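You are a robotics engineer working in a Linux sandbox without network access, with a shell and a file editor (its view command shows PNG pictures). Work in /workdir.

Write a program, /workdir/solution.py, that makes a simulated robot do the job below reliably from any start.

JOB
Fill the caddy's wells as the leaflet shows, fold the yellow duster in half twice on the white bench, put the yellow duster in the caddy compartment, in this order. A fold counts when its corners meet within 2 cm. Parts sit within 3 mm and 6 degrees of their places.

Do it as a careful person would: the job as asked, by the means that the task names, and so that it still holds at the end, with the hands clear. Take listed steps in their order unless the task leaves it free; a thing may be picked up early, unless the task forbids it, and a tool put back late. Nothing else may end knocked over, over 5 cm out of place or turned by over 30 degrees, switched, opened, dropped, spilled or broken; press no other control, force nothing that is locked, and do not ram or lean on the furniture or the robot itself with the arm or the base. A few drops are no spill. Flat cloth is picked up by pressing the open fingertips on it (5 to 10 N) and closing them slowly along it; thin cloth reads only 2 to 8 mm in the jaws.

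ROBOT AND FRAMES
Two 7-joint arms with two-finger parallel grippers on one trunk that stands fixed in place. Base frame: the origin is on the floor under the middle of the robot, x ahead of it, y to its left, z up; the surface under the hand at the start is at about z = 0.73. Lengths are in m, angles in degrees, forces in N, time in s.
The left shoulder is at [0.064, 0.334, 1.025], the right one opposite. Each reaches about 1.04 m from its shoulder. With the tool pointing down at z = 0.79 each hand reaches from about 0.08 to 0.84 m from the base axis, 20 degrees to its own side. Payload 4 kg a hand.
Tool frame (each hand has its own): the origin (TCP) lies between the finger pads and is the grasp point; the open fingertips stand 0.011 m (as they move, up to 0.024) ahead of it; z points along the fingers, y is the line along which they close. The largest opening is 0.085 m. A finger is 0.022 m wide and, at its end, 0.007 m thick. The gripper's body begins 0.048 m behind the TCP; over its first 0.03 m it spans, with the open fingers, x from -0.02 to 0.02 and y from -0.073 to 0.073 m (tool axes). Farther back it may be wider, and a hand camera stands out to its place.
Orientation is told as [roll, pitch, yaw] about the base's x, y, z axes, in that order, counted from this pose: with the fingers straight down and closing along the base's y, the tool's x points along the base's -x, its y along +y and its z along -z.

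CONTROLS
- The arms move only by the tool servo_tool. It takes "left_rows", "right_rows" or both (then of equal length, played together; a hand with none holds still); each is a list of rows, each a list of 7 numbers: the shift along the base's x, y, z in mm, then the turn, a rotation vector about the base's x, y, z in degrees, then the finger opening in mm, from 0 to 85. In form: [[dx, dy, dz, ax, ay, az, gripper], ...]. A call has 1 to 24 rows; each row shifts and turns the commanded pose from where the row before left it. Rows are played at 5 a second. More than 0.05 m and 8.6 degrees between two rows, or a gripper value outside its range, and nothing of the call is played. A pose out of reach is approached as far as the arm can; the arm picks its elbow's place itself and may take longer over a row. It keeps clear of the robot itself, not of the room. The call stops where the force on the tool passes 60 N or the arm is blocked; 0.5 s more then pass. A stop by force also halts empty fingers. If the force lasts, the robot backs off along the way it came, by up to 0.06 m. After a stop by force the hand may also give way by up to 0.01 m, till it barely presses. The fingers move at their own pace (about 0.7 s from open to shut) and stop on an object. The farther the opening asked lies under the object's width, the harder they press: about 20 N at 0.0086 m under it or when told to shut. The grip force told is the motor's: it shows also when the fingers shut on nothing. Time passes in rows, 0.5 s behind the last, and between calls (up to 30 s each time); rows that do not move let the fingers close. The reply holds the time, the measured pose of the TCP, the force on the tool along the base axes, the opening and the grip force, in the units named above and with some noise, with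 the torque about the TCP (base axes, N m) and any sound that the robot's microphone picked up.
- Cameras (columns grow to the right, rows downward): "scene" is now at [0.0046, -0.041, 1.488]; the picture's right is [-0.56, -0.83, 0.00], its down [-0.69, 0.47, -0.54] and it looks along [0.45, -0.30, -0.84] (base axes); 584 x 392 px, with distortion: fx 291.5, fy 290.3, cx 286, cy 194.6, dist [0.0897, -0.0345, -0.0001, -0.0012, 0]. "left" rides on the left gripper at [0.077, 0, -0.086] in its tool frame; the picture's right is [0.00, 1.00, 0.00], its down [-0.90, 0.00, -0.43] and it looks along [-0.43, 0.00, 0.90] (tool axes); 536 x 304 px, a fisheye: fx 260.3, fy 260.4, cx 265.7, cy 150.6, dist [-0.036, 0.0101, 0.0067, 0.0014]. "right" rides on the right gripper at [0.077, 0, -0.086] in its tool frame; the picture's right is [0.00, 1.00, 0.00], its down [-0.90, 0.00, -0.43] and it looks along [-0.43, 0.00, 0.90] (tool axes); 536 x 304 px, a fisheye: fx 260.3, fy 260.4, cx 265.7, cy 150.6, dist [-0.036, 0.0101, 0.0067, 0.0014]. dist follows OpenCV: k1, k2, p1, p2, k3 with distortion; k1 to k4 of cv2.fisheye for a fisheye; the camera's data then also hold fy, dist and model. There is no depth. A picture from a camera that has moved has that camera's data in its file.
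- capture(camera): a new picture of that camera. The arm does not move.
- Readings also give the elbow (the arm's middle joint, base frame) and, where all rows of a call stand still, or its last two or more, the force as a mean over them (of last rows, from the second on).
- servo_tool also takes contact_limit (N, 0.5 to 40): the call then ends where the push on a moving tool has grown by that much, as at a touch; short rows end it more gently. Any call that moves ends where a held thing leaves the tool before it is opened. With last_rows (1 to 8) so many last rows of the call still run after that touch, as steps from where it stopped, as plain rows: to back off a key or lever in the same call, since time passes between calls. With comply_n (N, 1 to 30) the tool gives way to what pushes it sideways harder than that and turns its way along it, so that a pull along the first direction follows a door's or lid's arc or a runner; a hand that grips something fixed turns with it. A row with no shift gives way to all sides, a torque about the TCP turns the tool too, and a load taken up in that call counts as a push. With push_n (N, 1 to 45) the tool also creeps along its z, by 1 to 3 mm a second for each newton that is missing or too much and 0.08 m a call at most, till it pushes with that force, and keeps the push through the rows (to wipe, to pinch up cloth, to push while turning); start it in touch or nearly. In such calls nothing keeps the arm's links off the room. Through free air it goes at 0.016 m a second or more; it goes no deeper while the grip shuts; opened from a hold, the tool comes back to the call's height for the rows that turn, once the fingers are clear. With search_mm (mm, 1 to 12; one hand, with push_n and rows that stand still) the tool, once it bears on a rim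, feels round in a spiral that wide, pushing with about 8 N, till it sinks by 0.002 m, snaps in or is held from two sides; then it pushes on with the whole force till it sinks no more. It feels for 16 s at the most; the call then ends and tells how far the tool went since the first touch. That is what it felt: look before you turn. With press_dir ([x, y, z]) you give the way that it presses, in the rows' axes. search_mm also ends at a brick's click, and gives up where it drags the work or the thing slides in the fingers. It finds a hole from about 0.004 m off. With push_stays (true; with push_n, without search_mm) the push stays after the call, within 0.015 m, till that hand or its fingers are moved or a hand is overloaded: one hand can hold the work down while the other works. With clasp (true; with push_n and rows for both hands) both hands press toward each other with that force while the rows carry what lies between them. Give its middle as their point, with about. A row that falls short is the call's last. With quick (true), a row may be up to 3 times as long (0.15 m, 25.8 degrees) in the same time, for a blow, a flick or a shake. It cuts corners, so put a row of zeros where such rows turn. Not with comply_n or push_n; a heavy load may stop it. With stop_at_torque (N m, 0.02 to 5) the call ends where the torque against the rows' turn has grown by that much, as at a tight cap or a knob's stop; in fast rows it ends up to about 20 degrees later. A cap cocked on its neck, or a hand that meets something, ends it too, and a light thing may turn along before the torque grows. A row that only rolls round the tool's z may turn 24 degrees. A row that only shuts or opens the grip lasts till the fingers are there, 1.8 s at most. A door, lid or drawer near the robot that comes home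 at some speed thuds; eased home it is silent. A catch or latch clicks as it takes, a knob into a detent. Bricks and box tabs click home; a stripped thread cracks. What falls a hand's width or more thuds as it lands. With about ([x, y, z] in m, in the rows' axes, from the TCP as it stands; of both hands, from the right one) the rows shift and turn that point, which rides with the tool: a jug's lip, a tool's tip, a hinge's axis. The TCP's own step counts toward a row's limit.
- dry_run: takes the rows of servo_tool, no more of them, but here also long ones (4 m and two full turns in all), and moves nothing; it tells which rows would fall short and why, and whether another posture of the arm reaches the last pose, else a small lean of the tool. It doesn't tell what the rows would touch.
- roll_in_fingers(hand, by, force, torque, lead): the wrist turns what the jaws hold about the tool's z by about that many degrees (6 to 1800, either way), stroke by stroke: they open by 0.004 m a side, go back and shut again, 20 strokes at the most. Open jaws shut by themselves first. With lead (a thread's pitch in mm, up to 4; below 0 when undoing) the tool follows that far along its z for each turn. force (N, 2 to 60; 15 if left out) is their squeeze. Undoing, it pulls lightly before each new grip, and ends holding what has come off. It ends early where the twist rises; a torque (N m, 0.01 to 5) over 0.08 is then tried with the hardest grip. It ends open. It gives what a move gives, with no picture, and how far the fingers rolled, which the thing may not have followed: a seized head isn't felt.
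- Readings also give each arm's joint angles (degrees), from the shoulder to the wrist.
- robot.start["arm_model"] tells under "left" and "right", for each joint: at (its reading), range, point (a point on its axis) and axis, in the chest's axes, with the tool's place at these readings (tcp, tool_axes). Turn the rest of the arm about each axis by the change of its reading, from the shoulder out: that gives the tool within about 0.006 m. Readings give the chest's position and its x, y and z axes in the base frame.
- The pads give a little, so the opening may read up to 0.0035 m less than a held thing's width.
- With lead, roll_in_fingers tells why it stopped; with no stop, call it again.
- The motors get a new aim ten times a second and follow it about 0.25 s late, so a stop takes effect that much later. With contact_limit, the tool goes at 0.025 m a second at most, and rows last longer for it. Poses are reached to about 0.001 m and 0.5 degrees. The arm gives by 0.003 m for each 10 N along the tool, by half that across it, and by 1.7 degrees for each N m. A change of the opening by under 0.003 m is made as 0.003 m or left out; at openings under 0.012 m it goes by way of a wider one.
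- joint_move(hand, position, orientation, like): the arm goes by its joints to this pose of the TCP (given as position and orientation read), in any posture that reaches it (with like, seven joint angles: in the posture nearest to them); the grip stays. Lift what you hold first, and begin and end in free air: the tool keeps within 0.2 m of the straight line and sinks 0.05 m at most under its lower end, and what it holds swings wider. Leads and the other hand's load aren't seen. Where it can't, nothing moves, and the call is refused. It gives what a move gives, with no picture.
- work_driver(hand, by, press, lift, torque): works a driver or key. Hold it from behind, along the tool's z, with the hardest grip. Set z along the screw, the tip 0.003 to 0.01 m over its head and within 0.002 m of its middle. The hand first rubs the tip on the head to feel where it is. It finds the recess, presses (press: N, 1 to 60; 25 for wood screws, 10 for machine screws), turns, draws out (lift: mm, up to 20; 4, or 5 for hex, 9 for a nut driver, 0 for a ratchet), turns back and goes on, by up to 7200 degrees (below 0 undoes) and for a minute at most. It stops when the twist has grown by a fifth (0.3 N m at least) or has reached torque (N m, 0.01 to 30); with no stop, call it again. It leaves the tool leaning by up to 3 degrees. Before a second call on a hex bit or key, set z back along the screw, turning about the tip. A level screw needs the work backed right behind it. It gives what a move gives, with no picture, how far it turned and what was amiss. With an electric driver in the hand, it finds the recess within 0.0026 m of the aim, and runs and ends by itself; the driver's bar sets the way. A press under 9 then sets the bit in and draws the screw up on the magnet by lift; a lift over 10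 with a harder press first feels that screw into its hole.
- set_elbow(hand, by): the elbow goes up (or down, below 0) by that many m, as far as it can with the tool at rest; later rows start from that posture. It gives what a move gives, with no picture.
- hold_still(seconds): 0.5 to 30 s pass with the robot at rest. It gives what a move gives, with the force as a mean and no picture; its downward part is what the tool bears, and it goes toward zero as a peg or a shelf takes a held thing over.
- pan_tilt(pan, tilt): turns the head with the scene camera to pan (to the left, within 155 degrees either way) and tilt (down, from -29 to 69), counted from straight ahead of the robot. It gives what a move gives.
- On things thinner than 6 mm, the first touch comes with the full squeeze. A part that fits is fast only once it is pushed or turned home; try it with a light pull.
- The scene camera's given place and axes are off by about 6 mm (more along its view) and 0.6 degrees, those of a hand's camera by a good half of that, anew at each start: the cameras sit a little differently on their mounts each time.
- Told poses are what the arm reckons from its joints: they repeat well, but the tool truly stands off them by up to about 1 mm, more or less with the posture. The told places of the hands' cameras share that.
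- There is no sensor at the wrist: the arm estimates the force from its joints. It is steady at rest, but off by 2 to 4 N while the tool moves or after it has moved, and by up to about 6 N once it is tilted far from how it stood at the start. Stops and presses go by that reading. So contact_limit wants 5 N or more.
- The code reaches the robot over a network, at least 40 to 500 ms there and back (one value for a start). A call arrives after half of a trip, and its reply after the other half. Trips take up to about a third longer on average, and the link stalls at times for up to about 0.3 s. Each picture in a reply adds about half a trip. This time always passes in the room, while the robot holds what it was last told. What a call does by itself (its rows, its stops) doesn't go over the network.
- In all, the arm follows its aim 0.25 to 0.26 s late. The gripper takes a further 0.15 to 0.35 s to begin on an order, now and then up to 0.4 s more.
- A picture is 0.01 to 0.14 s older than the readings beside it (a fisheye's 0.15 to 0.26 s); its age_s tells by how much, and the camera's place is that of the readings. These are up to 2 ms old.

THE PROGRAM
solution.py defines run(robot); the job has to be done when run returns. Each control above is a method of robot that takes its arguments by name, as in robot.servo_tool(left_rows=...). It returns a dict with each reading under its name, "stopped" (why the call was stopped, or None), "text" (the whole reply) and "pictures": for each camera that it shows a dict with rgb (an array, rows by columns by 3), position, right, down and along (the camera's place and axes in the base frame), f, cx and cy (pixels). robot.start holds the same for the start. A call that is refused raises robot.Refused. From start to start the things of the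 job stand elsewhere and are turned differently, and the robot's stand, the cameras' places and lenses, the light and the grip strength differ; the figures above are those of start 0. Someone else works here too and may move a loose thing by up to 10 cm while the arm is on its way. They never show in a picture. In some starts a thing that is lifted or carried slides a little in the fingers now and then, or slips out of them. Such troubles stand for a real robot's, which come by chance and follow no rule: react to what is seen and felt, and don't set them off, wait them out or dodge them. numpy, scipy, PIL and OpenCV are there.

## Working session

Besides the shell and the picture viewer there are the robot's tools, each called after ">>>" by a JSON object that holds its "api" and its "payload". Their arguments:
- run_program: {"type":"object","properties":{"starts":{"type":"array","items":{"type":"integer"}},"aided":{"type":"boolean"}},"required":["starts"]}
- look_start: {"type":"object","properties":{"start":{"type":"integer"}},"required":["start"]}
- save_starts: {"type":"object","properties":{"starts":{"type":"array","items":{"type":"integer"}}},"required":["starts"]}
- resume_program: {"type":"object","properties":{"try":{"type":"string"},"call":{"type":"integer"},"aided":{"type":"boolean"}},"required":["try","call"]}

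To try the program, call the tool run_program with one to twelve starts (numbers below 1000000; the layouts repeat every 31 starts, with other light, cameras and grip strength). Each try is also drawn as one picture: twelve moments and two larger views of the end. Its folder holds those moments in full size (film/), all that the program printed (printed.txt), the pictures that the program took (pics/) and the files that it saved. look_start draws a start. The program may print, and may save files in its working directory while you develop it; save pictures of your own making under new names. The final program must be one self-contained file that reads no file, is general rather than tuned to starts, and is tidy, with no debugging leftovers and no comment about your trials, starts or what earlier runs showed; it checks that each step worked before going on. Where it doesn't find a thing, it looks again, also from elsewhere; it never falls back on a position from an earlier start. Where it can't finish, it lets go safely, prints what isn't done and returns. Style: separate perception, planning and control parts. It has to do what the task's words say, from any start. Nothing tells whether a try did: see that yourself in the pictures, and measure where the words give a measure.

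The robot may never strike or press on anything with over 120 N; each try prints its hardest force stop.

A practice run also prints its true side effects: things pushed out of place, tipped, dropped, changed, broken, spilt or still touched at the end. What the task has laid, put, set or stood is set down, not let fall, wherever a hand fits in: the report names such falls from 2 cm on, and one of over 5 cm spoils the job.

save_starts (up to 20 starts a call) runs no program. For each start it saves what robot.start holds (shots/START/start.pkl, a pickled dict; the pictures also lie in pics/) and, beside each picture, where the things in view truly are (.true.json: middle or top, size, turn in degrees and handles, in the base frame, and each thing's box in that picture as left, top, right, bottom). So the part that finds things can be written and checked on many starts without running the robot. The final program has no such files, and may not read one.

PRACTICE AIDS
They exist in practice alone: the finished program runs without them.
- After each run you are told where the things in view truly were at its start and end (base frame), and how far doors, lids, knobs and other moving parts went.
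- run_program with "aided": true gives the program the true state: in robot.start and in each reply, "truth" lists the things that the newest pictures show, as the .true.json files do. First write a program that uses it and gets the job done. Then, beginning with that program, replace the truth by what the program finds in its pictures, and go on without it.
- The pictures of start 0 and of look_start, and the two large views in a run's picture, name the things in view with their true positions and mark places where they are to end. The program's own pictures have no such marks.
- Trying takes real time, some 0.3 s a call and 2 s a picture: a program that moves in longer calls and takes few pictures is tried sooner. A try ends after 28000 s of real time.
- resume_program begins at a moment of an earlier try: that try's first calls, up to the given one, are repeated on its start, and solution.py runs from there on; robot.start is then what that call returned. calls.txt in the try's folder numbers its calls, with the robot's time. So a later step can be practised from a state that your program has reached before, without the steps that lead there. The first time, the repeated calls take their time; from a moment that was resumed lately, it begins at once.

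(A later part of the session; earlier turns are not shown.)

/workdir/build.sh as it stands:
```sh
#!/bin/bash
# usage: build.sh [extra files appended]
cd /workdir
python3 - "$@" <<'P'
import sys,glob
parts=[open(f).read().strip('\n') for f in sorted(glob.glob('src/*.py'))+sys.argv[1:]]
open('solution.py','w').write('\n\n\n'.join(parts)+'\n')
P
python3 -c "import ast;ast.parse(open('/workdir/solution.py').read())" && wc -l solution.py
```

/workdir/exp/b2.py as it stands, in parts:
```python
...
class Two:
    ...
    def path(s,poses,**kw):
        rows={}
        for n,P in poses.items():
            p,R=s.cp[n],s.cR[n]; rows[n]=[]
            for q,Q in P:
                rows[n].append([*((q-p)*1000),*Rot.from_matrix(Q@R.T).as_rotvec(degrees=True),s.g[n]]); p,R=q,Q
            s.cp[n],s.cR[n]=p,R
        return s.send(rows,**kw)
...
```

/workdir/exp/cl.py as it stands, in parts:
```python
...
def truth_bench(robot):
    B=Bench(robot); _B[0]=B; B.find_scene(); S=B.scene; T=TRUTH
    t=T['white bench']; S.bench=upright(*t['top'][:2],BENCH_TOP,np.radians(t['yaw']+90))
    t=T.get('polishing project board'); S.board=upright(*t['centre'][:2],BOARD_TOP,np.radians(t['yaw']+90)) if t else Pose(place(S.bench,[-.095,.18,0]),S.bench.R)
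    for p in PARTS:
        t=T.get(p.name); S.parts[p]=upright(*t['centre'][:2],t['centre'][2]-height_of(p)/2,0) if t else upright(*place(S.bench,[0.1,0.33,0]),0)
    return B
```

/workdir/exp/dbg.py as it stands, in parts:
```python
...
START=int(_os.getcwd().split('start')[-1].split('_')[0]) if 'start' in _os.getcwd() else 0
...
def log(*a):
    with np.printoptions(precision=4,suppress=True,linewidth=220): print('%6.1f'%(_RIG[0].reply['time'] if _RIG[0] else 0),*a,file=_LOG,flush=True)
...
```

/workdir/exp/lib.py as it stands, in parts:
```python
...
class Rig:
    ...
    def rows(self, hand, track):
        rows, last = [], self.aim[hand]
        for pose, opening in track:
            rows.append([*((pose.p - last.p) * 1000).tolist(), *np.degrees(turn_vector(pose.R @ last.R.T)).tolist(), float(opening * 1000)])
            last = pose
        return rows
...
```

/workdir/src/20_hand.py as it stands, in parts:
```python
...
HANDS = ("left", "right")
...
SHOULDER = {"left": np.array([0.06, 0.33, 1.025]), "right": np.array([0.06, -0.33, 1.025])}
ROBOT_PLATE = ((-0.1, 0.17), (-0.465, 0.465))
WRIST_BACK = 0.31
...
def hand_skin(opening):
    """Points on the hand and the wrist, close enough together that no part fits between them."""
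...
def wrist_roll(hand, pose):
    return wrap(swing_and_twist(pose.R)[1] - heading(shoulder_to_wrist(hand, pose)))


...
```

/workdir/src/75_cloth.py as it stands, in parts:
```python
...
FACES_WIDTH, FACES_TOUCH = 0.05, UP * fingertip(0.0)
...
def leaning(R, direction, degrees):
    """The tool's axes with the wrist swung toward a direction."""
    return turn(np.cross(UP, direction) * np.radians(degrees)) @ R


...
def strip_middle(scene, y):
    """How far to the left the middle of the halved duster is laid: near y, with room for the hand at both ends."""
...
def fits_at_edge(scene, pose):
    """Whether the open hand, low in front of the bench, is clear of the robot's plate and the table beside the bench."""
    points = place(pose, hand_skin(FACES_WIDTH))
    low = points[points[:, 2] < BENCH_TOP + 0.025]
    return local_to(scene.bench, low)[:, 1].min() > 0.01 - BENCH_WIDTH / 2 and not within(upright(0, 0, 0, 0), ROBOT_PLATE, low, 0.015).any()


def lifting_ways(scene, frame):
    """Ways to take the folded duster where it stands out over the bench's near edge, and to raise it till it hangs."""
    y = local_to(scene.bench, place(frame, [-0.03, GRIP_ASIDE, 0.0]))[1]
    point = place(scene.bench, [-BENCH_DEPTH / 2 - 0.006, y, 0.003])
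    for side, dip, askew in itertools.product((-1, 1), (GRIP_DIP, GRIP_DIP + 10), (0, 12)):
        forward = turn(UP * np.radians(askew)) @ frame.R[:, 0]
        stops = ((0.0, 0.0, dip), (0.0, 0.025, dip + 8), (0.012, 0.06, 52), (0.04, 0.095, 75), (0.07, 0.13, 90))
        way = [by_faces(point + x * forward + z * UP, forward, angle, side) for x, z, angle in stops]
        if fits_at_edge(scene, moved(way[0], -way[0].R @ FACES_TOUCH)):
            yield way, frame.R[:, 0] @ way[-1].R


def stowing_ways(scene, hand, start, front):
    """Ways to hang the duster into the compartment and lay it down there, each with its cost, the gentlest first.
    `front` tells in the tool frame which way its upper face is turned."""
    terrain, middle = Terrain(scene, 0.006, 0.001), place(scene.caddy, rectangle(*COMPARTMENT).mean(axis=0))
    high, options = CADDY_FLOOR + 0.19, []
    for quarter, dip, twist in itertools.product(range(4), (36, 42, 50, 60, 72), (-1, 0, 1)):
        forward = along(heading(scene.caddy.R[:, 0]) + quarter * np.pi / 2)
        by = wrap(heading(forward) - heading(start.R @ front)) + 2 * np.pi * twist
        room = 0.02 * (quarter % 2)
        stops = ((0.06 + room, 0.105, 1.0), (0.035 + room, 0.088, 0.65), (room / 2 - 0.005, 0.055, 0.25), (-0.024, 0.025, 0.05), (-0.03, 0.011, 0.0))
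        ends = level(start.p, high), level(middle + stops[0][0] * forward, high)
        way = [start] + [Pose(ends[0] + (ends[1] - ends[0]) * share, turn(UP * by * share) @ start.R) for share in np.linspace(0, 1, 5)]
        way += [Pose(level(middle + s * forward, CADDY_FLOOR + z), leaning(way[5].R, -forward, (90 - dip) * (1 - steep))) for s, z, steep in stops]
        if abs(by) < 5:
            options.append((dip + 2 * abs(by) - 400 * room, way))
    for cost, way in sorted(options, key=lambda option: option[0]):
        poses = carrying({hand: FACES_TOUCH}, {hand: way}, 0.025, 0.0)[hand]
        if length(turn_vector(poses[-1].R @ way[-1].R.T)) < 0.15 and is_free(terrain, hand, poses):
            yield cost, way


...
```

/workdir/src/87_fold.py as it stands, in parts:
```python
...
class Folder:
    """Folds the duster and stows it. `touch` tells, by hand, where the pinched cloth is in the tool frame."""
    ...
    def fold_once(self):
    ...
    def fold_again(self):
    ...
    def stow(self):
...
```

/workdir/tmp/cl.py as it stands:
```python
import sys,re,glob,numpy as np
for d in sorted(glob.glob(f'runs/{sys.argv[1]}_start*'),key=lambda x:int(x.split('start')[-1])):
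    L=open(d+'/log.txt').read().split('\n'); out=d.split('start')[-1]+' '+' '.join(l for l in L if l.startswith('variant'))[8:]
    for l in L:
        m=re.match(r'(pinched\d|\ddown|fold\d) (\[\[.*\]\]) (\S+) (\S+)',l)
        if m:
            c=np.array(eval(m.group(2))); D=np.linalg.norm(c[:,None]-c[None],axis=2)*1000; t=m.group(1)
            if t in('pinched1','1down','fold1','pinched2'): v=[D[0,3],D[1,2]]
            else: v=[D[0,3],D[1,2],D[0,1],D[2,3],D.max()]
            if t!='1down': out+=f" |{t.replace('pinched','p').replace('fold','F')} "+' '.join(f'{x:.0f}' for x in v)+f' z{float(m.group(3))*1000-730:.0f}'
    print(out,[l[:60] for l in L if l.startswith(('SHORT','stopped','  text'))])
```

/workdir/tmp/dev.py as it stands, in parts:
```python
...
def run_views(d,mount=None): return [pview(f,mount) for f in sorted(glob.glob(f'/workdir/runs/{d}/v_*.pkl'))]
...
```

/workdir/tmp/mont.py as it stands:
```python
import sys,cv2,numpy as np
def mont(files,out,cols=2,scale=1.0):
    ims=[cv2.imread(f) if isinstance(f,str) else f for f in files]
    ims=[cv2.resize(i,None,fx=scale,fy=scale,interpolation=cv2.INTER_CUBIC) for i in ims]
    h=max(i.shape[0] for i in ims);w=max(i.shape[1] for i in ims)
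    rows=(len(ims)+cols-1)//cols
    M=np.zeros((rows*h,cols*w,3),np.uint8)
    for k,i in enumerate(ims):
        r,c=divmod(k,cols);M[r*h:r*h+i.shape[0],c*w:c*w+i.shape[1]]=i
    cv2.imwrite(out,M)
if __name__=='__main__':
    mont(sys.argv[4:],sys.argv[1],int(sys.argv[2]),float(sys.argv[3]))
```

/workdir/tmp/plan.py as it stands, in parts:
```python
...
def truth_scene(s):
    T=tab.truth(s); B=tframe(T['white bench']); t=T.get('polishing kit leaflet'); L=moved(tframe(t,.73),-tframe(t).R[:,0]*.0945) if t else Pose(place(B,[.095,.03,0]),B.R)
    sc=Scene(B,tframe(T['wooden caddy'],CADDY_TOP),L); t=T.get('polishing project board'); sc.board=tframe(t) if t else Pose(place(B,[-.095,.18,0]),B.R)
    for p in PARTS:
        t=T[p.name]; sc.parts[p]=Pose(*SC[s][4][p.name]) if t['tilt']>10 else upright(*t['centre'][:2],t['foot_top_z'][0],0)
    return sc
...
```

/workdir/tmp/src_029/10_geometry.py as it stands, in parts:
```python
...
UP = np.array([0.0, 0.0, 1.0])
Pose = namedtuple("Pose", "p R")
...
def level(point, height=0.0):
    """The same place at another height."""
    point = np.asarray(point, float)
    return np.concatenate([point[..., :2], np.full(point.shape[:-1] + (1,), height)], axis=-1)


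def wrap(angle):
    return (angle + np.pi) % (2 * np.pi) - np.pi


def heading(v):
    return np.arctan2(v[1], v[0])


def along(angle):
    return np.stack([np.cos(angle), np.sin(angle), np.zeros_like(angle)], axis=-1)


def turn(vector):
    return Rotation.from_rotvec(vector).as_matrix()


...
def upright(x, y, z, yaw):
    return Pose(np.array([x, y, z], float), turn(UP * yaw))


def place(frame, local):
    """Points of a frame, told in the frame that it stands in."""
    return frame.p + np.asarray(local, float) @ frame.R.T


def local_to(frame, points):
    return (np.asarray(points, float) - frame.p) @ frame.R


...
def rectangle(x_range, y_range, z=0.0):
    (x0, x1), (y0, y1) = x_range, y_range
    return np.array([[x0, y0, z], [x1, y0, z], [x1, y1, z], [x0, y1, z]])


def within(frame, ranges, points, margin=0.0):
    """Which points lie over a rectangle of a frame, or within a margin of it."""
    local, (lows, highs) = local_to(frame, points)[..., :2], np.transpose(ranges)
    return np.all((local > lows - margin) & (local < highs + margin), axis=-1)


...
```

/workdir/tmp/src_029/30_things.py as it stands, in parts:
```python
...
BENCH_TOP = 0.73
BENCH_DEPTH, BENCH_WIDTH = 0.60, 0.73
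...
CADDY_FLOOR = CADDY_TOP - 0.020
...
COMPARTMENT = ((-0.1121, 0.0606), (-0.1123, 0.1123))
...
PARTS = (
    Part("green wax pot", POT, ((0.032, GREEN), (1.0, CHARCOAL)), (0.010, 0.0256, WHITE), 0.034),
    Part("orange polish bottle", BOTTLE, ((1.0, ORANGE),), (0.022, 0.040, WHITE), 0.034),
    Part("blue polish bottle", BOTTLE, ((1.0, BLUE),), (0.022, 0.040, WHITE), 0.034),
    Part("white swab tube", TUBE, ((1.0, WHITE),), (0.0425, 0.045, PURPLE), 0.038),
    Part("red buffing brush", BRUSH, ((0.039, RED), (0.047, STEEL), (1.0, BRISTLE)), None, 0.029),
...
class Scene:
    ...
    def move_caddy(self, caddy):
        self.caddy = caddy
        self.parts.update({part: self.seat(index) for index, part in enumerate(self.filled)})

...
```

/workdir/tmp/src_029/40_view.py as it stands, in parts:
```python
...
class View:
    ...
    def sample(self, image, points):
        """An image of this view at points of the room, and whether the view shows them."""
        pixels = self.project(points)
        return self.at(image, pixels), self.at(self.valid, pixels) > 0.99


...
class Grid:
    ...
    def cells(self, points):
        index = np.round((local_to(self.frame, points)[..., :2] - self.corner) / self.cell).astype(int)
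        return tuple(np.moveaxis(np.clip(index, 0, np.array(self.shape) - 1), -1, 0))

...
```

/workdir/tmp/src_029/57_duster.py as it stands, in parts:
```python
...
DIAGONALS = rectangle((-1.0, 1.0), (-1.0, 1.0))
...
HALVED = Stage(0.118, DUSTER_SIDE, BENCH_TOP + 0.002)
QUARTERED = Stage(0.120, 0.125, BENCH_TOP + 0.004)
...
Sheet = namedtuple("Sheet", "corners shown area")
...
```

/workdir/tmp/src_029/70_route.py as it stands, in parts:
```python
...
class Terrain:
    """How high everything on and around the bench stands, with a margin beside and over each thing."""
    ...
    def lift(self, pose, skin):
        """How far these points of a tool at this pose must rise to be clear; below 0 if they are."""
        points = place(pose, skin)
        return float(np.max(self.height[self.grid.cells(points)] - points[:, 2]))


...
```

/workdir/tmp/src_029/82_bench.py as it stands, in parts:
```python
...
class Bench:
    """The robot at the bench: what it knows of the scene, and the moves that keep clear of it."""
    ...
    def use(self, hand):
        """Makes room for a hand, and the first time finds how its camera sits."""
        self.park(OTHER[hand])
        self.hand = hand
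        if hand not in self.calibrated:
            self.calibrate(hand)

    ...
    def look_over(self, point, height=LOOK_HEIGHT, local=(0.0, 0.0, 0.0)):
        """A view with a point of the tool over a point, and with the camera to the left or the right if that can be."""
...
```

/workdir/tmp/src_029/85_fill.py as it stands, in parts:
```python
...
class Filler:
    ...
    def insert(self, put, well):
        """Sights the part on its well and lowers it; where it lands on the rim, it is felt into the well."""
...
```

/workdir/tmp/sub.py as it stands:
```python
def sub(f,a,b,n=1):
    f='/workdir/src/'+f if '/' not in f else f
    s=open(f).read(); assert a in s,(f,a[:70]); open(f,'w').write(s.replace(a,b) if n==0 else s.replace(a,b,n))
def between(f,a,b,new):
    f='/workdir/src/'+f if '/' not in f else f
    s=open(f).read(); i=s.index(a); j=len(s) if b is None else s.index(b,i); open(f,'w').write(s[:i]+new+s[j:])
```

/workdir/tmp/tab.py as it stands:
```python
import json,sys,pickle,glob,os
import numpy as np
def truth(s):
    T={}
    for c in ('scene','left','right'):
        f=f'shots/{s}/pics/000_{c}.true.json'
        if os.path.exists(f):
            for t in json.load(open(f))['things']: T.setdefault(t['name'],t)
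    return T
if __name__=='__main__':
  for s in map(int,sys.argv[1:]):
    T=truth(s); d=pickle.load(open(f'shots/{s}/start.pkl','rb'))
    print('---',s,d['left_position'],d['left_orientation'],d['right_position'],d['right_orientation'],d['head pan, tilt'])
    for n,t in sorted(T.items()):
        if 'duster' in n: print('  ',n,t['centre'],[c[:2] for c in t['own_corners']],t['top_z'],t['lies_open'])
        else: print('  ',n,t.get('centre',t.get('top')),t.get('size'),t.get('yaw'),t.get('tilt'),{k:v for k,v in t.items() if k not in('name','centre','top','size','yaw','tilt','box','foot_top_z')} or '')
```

```bash
cd /workdir && cat > tmp/t7.py <<'E'
from ik import *
import sys
_f=is_free
for s in map(int,sys.argv[1:]):
    sc=truth_scene(s); sc.filled=list(PARTS); sc.move_caddy(sc.caddy); B=sc.bench
    y=strip_middle(sc,-0.125)-0.0625
    up,fr=next(lifting_ways(sc,Pose(place(B,[-.276,y,0]),B.R))); seen=set()
    def is_free(t,h,w):
        r=np.degrees([wrist_roll(h,p) for p in w]); L=[t.lift(p,hand_skin(0.008)) for p in w]; k=int(np.argmax(L)); z=w[-1].R[:,2]@B.R
        pts=place(w[k],hand_skin(0.008)); j=np.argmax(t.height[t.grid.cells(pts)]-pts[:,2])
        if abs(r).max()<175 and abs(np.diff(r)).max()<50: print(s,'dir %d dip %d roll %d..%d lift %.0f at %d/%d'%(np.degrees(heading(z)),np.degrees(-np.arcsin(z[2])),r.min(),r.max(),max(L)*1000,k,len(w)),(hand_skin(0.008)[j]*1000).round())
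        return False
    import dev; dev.is_free=is_free
    list(stowing_ways(sc,'right',up[-1],fr))
E
python3 tmp/t7.py 0 28 | head -40
python3 - <<'P'
import sys; sys.path.insert(0,'tmp')
from plan import *
for run,s in (('029',5),('029',3),('029',0)):
    V=run_views(f'{run}_start{s}'); B=truth_scene(s).bench; rows=[]
    for v in V:
        if v.tool is None: continue
        c=local_to(B,v.camera.p); ys=np.arange(-0.45,-0.3,0.0005); res=[]
        for x in (-0.25,-0.2,-0.15,-0.1):
            P=place(B,np.c_[x+0*ys,ys,0*ys]); g=(v.colour[...,1]/(v.colour[...,0]+.01)>1.25).astype(np.float32); val,sh=v.sample(g,P)
            if sh.all() and val[:20].mean()>.9 and val[-20:].mean()<.1: res.append(ys[np.argmax(np.cumsum(val-.5))])
        if res: rows.append(((np.median(res)-c[1])/c[2],np.median(res)))
    a=np.array(rows); print(s,len(a),a[:,0].min().round(2),a[:,0].max().round(2),'height,edge',np.polyfit(a[:,0],a[:,1],1).round(4))
P
```

```text
0 dir 90 dip 36 roll -44..31 lift 30 at 45/46 [105.  16. -60.]
0 dir 90 dip 41 roll -44..28 lift 28 at 44/45 [105.  27. -60.]
0 dir -90 dip 36 roll -40..169 lift 11 at 89/90 [-14.  53. -46.]
0 dir 180 dip 36 roll -40..76 lift 74 at 69/70 [-14.  53. -46.]
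0 dir -90 dip 41 roll -40..169 lift 3 at 88/89 [-14.  47. -38.]
0 dir 90 dip 50 roll -44..22 lift 19 at 41/42 [105.  27. -60.]
0 dir 180 dip 41 roll -40..76 lift 66 at 68/69 [-14.  47. -38.]
0 dir -90 dip 50 roll -40..169 lift -3 at 85/86 [-11.  11.  24.]
0 dir 90 dip 60 roll -44..13 lift 7 at 39/40 [105.  27. -60.]
0 dir 180 dip 50 roll -40..75 lift 55 at 65/66 [-14.  47. -38.]
0 dir -90 dip 60 roll -40..169 lift -4 at 83/84 [-11.  11.  24.]
0 dir 180 dip 60 roll -40..74 lift 38 at 63/64 [-14.  53. -46.]
0 dir 91 dip 72 roll -44..0 lift -6 at 38/39 [105.  27. -60.]
0 dir -90 dip 72 roll -40..169 lift -6 at 82/83 [-11.  11.  24.]
0 dir 180 dip 72 roll -40..71 lift 16 at 62/63 [-14.  59. -54.]
28 dir 0 dip 36 roll -109..-60 lift 30 at 41/42 [105.  16. -60.]
28 dir 0 dip 41 roll -108..-60 lift 25 at 40/41 [105.  27. -60.]
28 dir 90 dip 36 roll -60..19 lift 74 at 45/46 [-14.  53. -46.]
28 dir 0 dip 50 roll -106..-60 lift 19 at 37/38 [105.  27. -60.]
28 dir 89 dip 41 roll -60..17 lift 66 at 44/45 [-14.  47. -38.]
28 dir 0 dip 59 roll -104..-60 lift 7 at 35/36 [105.  27. -60.]
28 dir 90 dip 50 roll -60..14 lift 55 at 41/42 [-14.  47. -38.]
28 dir 90 dip 59 roll -60..9 lift 38 at 39/40 [-14.  53. -46.]
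28 dir 0 dip 72 roll -102..-60 lift -6 at 34/35 [-11.  11.  24.]
28 dir 177 dip 75 roll -60..82 lift -7 at 62/63 [-11.  11.  24.]
28 dir 90 dip 72 roll -60..3 lift 20 at 38/39 [ -5.  55. -49.]
5 2 -1.9 -0.49 height,edge [-0.0046 -0.4412]
3 4 -2.11 -1.21 height,edge [-0.0053 -0.4259]
0 2 -1.35 -1.31 height,edge [1.5166 1.6118]
```

```bash
cd /workdir && PYTHONPATH=tmp python3 - <<'P'
from sub import *
between('75_cloth.py','''    points = place(pose, hand_skin(FACES_WIDTH))''','def lifting_ways','''    points = place(pose, hand_skin(FACES_WIDTH))
    beside = local_to(scene.bench, points)[:, 1] < 0.01 - BENCH_WIDTH / 2
    over_plate = within(upright(0, 0, 0, 0), ROBOT_PLATE, points, 0.015)
    return bool(np.all(points[:, 2] > np.where(over_plate, ROBOT_PLATE_TOP + 0.025, np.where(beside, BENCH_TOP + 0.012, 0.0))))


''')
sub('20_hand.py','ROBOT_PLATE = ((-0.1, 0.17), (-0.465, 0.465))','ROBOT_PLATE, ROBOT_PLATE_TOP = ((-0.1, 0.17), (-0.465, 0.465)), 0.74')
between('75_cloth.py','''    terrain, middle = Terrain(scene, 0.006''','''    for cost, way in sorted''','''    terrain, high, options = Terrain(scene, 0.005, 0.001), CADDY_FLOOR + 0.19, []
    for quarter, dip, twist in itertools.product(range(4), (42, 50, 60, 72), (-1, 0, 1)):
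        forward = along(heading(scene.caddy.R[:, 0]) + quarter * np.pi / 2)
        by = wrap(heading(forward) - heading(start.R @ front)) + 2 * np.pi * twist
        room = 0.02 * (quarter % 2)
        middle = place(scene.caddy, rectangle(*COMPARTMENT).mean(axis=0) - [room / 2, 0.0, 0.0])
        stops = ((0.06 + room, 0.105, 1.0), (0.035 + room, 0.088, 0.65), (room / 2 - 0.005, 0.055, 0.25), (-0.024, 0.025, 0.05), (-0.03, 0.011, 0.0))
        ends = level(start.p, high), level(middle + stops[0][0] * forward, high)
        way = [start] + [Pose(ends[0] + (ends[1] - ends[0]) * share, turn(UP * by * share) @ start.R) for share in np.linspace(0, 1, 5)]
        way += [Pose(level(middle + s * forward, CADDY_FLOOR + z), leaning(way[5].R, -forward, (90 - dip) * (1 - steep))) for s, z, steep in stops]
        if abs(by) < 4:
            options.append((dip + 2 * abs(by) - 400 * room, way))
''')
P
python3 tmp/t6.py 0 1 2 3 5 6 9 10 13 17 19 24 28
cat > exp/c1.py <<'E'
VAR={0:(0.003,0.0012,True,(0.2,),-0.002),1:(0.003,0.0006,True,(0.2,),-0.003),9:(0.003,0.0012,False,(0.2,),-0.003),17:(0.003,0.0006,False,(),-0.002),
     2:(0.003,0.0012,True,(0.2,),-0.003),3:(0.003,0.0006,True,(0.2,),-0.002),5:(0.003,0.0012,False,(0.2,),-0.002),6:(0.003,0.0006,False,(0.2,),-0.003),
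     10:(0.007,0.0012,True,(),-0.002),13:(0.003,0.0018,True,(0.2,),-0.003),24:(0.003,0.0012,True,(0.3,),-0.003),28:(0.007,0.0018,True,(),-0.002)}
OVERSHOOT,END_STEP,SYNC,WIPES,WIPE_STEP=VAR[START%31]
def run2(robot):
    log('VAR',VAR[START%31]); B=truth_bench(robot); F=Folder(B)
    F.fold_once(); F.fold_again(); F.stow(); log('DONE')
E
./build.sh exp/dbg.py exp/cl.py exp/c1.py; sed -n 1,60p tmp/fake.py
```

```text
0 -0.13 -9F l14 | push 0F | n6 r0 dip18 yaw0 R mg (6, 4, 3) e0 dir 90 dip 50 0.9
1 -0.2 -4F l14 | 4B l14 | push 0F | n4 r0 dip28 yaw0 R mg (14, 4, 30) e0 dir 88 dip 50 0.9
2 -0.12 0F l14 | -18B l14 | push 0F | n8 r0 dip18 yaw0 R mg (7, 4, 96) e0 dir 0 dip 41 0.9
3 -0.12 0F l10 | push -12B | n8 r0 dip18 yaw0 R mg (22, 2, 20) e0 dir 90 dip 50 1.3
5 -0.21 0F l6 | 0B l6 | push -11B | n6 r0 dip28 yaw0 R mg (21, 4, 98) e0 dir 6 dip 50 0.8
6 -0.12 0F l14 | -18B l14 | push 0F | n8 r0 dip18 yaw0 R mg (9, 4, 98) e0 dir -4 dip 50 1.1
9 -0.18 -9F l14 | push 0F | n5 r0 dip18 yaw0 R mg (6, 4, 3) e0 dir 90 dip 50 0.7
10 -0.14 0F l13 | push -5B | n8 r0 dip18 yaw0 R mg (22, 2, 20) e0 dir 91 dip 50 1.1
13 -0.13 0F l13 | 0B l13 | push 0F | n8 r0 dip18 yaw0 R mg (30, 2, 21) e0 dir 98 dip 49 1.5
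17 -0.14 -8F l14 | push 0F | n6 r0 dip18 yaw0 R mg (6, 4, 5) e0 dir 93 dip 50 0.8
19 -0.21 0F l6 | 0B l6 | push -11B | n6 r0 dip28 yaw0 R mg (22, 6, 96) e0 dir 101 dip 41 0.8
24 -0.12 0F l14 | -18B l14 | push 0F | n8 r0 dip18 yaw0 R mg (15, 4, 98) e0 dir -4 dip 50 0.9
28 -0.12 0F l14 | push 0F | n8 r0 dip18 yaw0 R mg (15, 4, 13) e0 dir 0 dip 50 1.0
2407 solution.py
"""kinematic stand-in for the robot to catch plain errors"""
import pickle,numpy as np,sys,os
from scipy.spatial.transform import Rotation as R
class Fake:
    class Refused(Exception): pass
    def __init__(s,k):
        s.start=pickle.load(open(f'/workdir/shots/{k}/start.pkl','rb')); s.o=dict(s.start); s.o['stopped']=None; s.o['text']=''
    def servo_tool(s,**a):
        o=dict(s.o)
        for h in('left','right'):
            rows=a.get(h+'_rows',[]); assert len(rows)<=24
            for r in rows:
                assert np.linalg.norm(r[:3])<=50 and np.linalg.norm(r[3:6])<=8.6 and 0<=r[6]<=85,r
                o[h+'_position']=list(np.array(o[h+'_position'])+np.array(r[:3])/1000); o[h+'_orientation']=list((R.from_rotvec(r[3:6],degrees=True)*R.from_euler('xyz',o[h+'_orientation'],degrees=True)).as_euler('xyz',degrees=True)); o[h+'_gripper_width']=r[6]/1000
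                q=list(o[h+'_joint angles']); q[6]+=r[5]*(-1 if h=='left' else 1); o[h+'_joint angles']=q
        o['time']+=0.5+0.2*max(len(a.get(h+'_rows',[])) for h in('left','right')); s.o=o; return o
    def hold_still(s,seconds): s.o=dict(s.o); s.o['time']+=seconds; return s.o
    def capture(s,camera): return {'pictures':s.start['pictures'],'text':''}
    def dry_run(s,**a): return {'text':''}
if __name__=='__main__':
    os.makedirs('/tmp/fk_start%s'%sys.argv[1],exist_ok=True); os.chdir('/tmp/fk_start%s'%sys.argv[1]); sys.path.insert(0,'/workdir'); import solution; solution.run(Fake(int(sys.argv[1]))); print(open('log.txt').read())
```

```bash
cd /workdir && cat > tmp/smoke.py <<'E'
from plan import *
import dev,fake
dev.log=lambda *a:None; dev.rel=lambda *a:print(a[0],end=' '); dev.MM=lambda p:0
class Fk(fake.Fake):
    def servo_tool(s,**a):
        o=super().servo_tool(**a)
        for h in HANDS: o[h+'_gripper_width']=max(o[h+'_gripper_width'],0.004)
        return o
for s in map(int,sys.argv[1:]):
    B=Bench(Fk(s)); B.scene=sc=truth_scene(s); sc.filled=list(PARTS); sc.move_caddy(sc.caddy); B.calibrated=set(HANDS); F=Folder(B); ys=strip_middle(sc,-0.125); n=[0]
    def find(stage,near):
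        B.use('right'); B.look_over(near,BENCH_TOP,(-0.035,0,.2)); n[0]+=stage is QUARTERED
        c={HALVED:[-.204,ys,0],QUARTERED:[-.204 if n[0]<3 else -.276,ys-.0625,0]}.get(stage,[-.16,-.15,0])
        F.sheet=Sheet(place(sc.bench,DIAGONALS*[stage.depth/2,stage.width/2,0]+c),np.ones(4,bool),None)
    F.find=find; F.glance=lambda *a:None
    find(HALVED,place(sc.bench,[-.2,-.1,0])); F.fold_again(); F.stow(); print(s,round(B.rig.reply['time']))
E
python3 tmp/smoke.py 0 2 5
```

```text
pinched2 fold2 wiped stroked pushed low in clamped hang3 over laid end 0 111
pinched2 fold2 wiped stroked pushed low in clamped hang3 over laid end 2 107
pinched2 fold2 wiped stroked pushed low in clamped hang3 over laid end 5 112
```

```bash
cd /workdir && sed -i 's/17:(0.003/12:(0.003/' exp/c1.py && ./build.sh exp/dbg.py exp/cl.py exp/c1.py
```

```text
2407 solution.py
```

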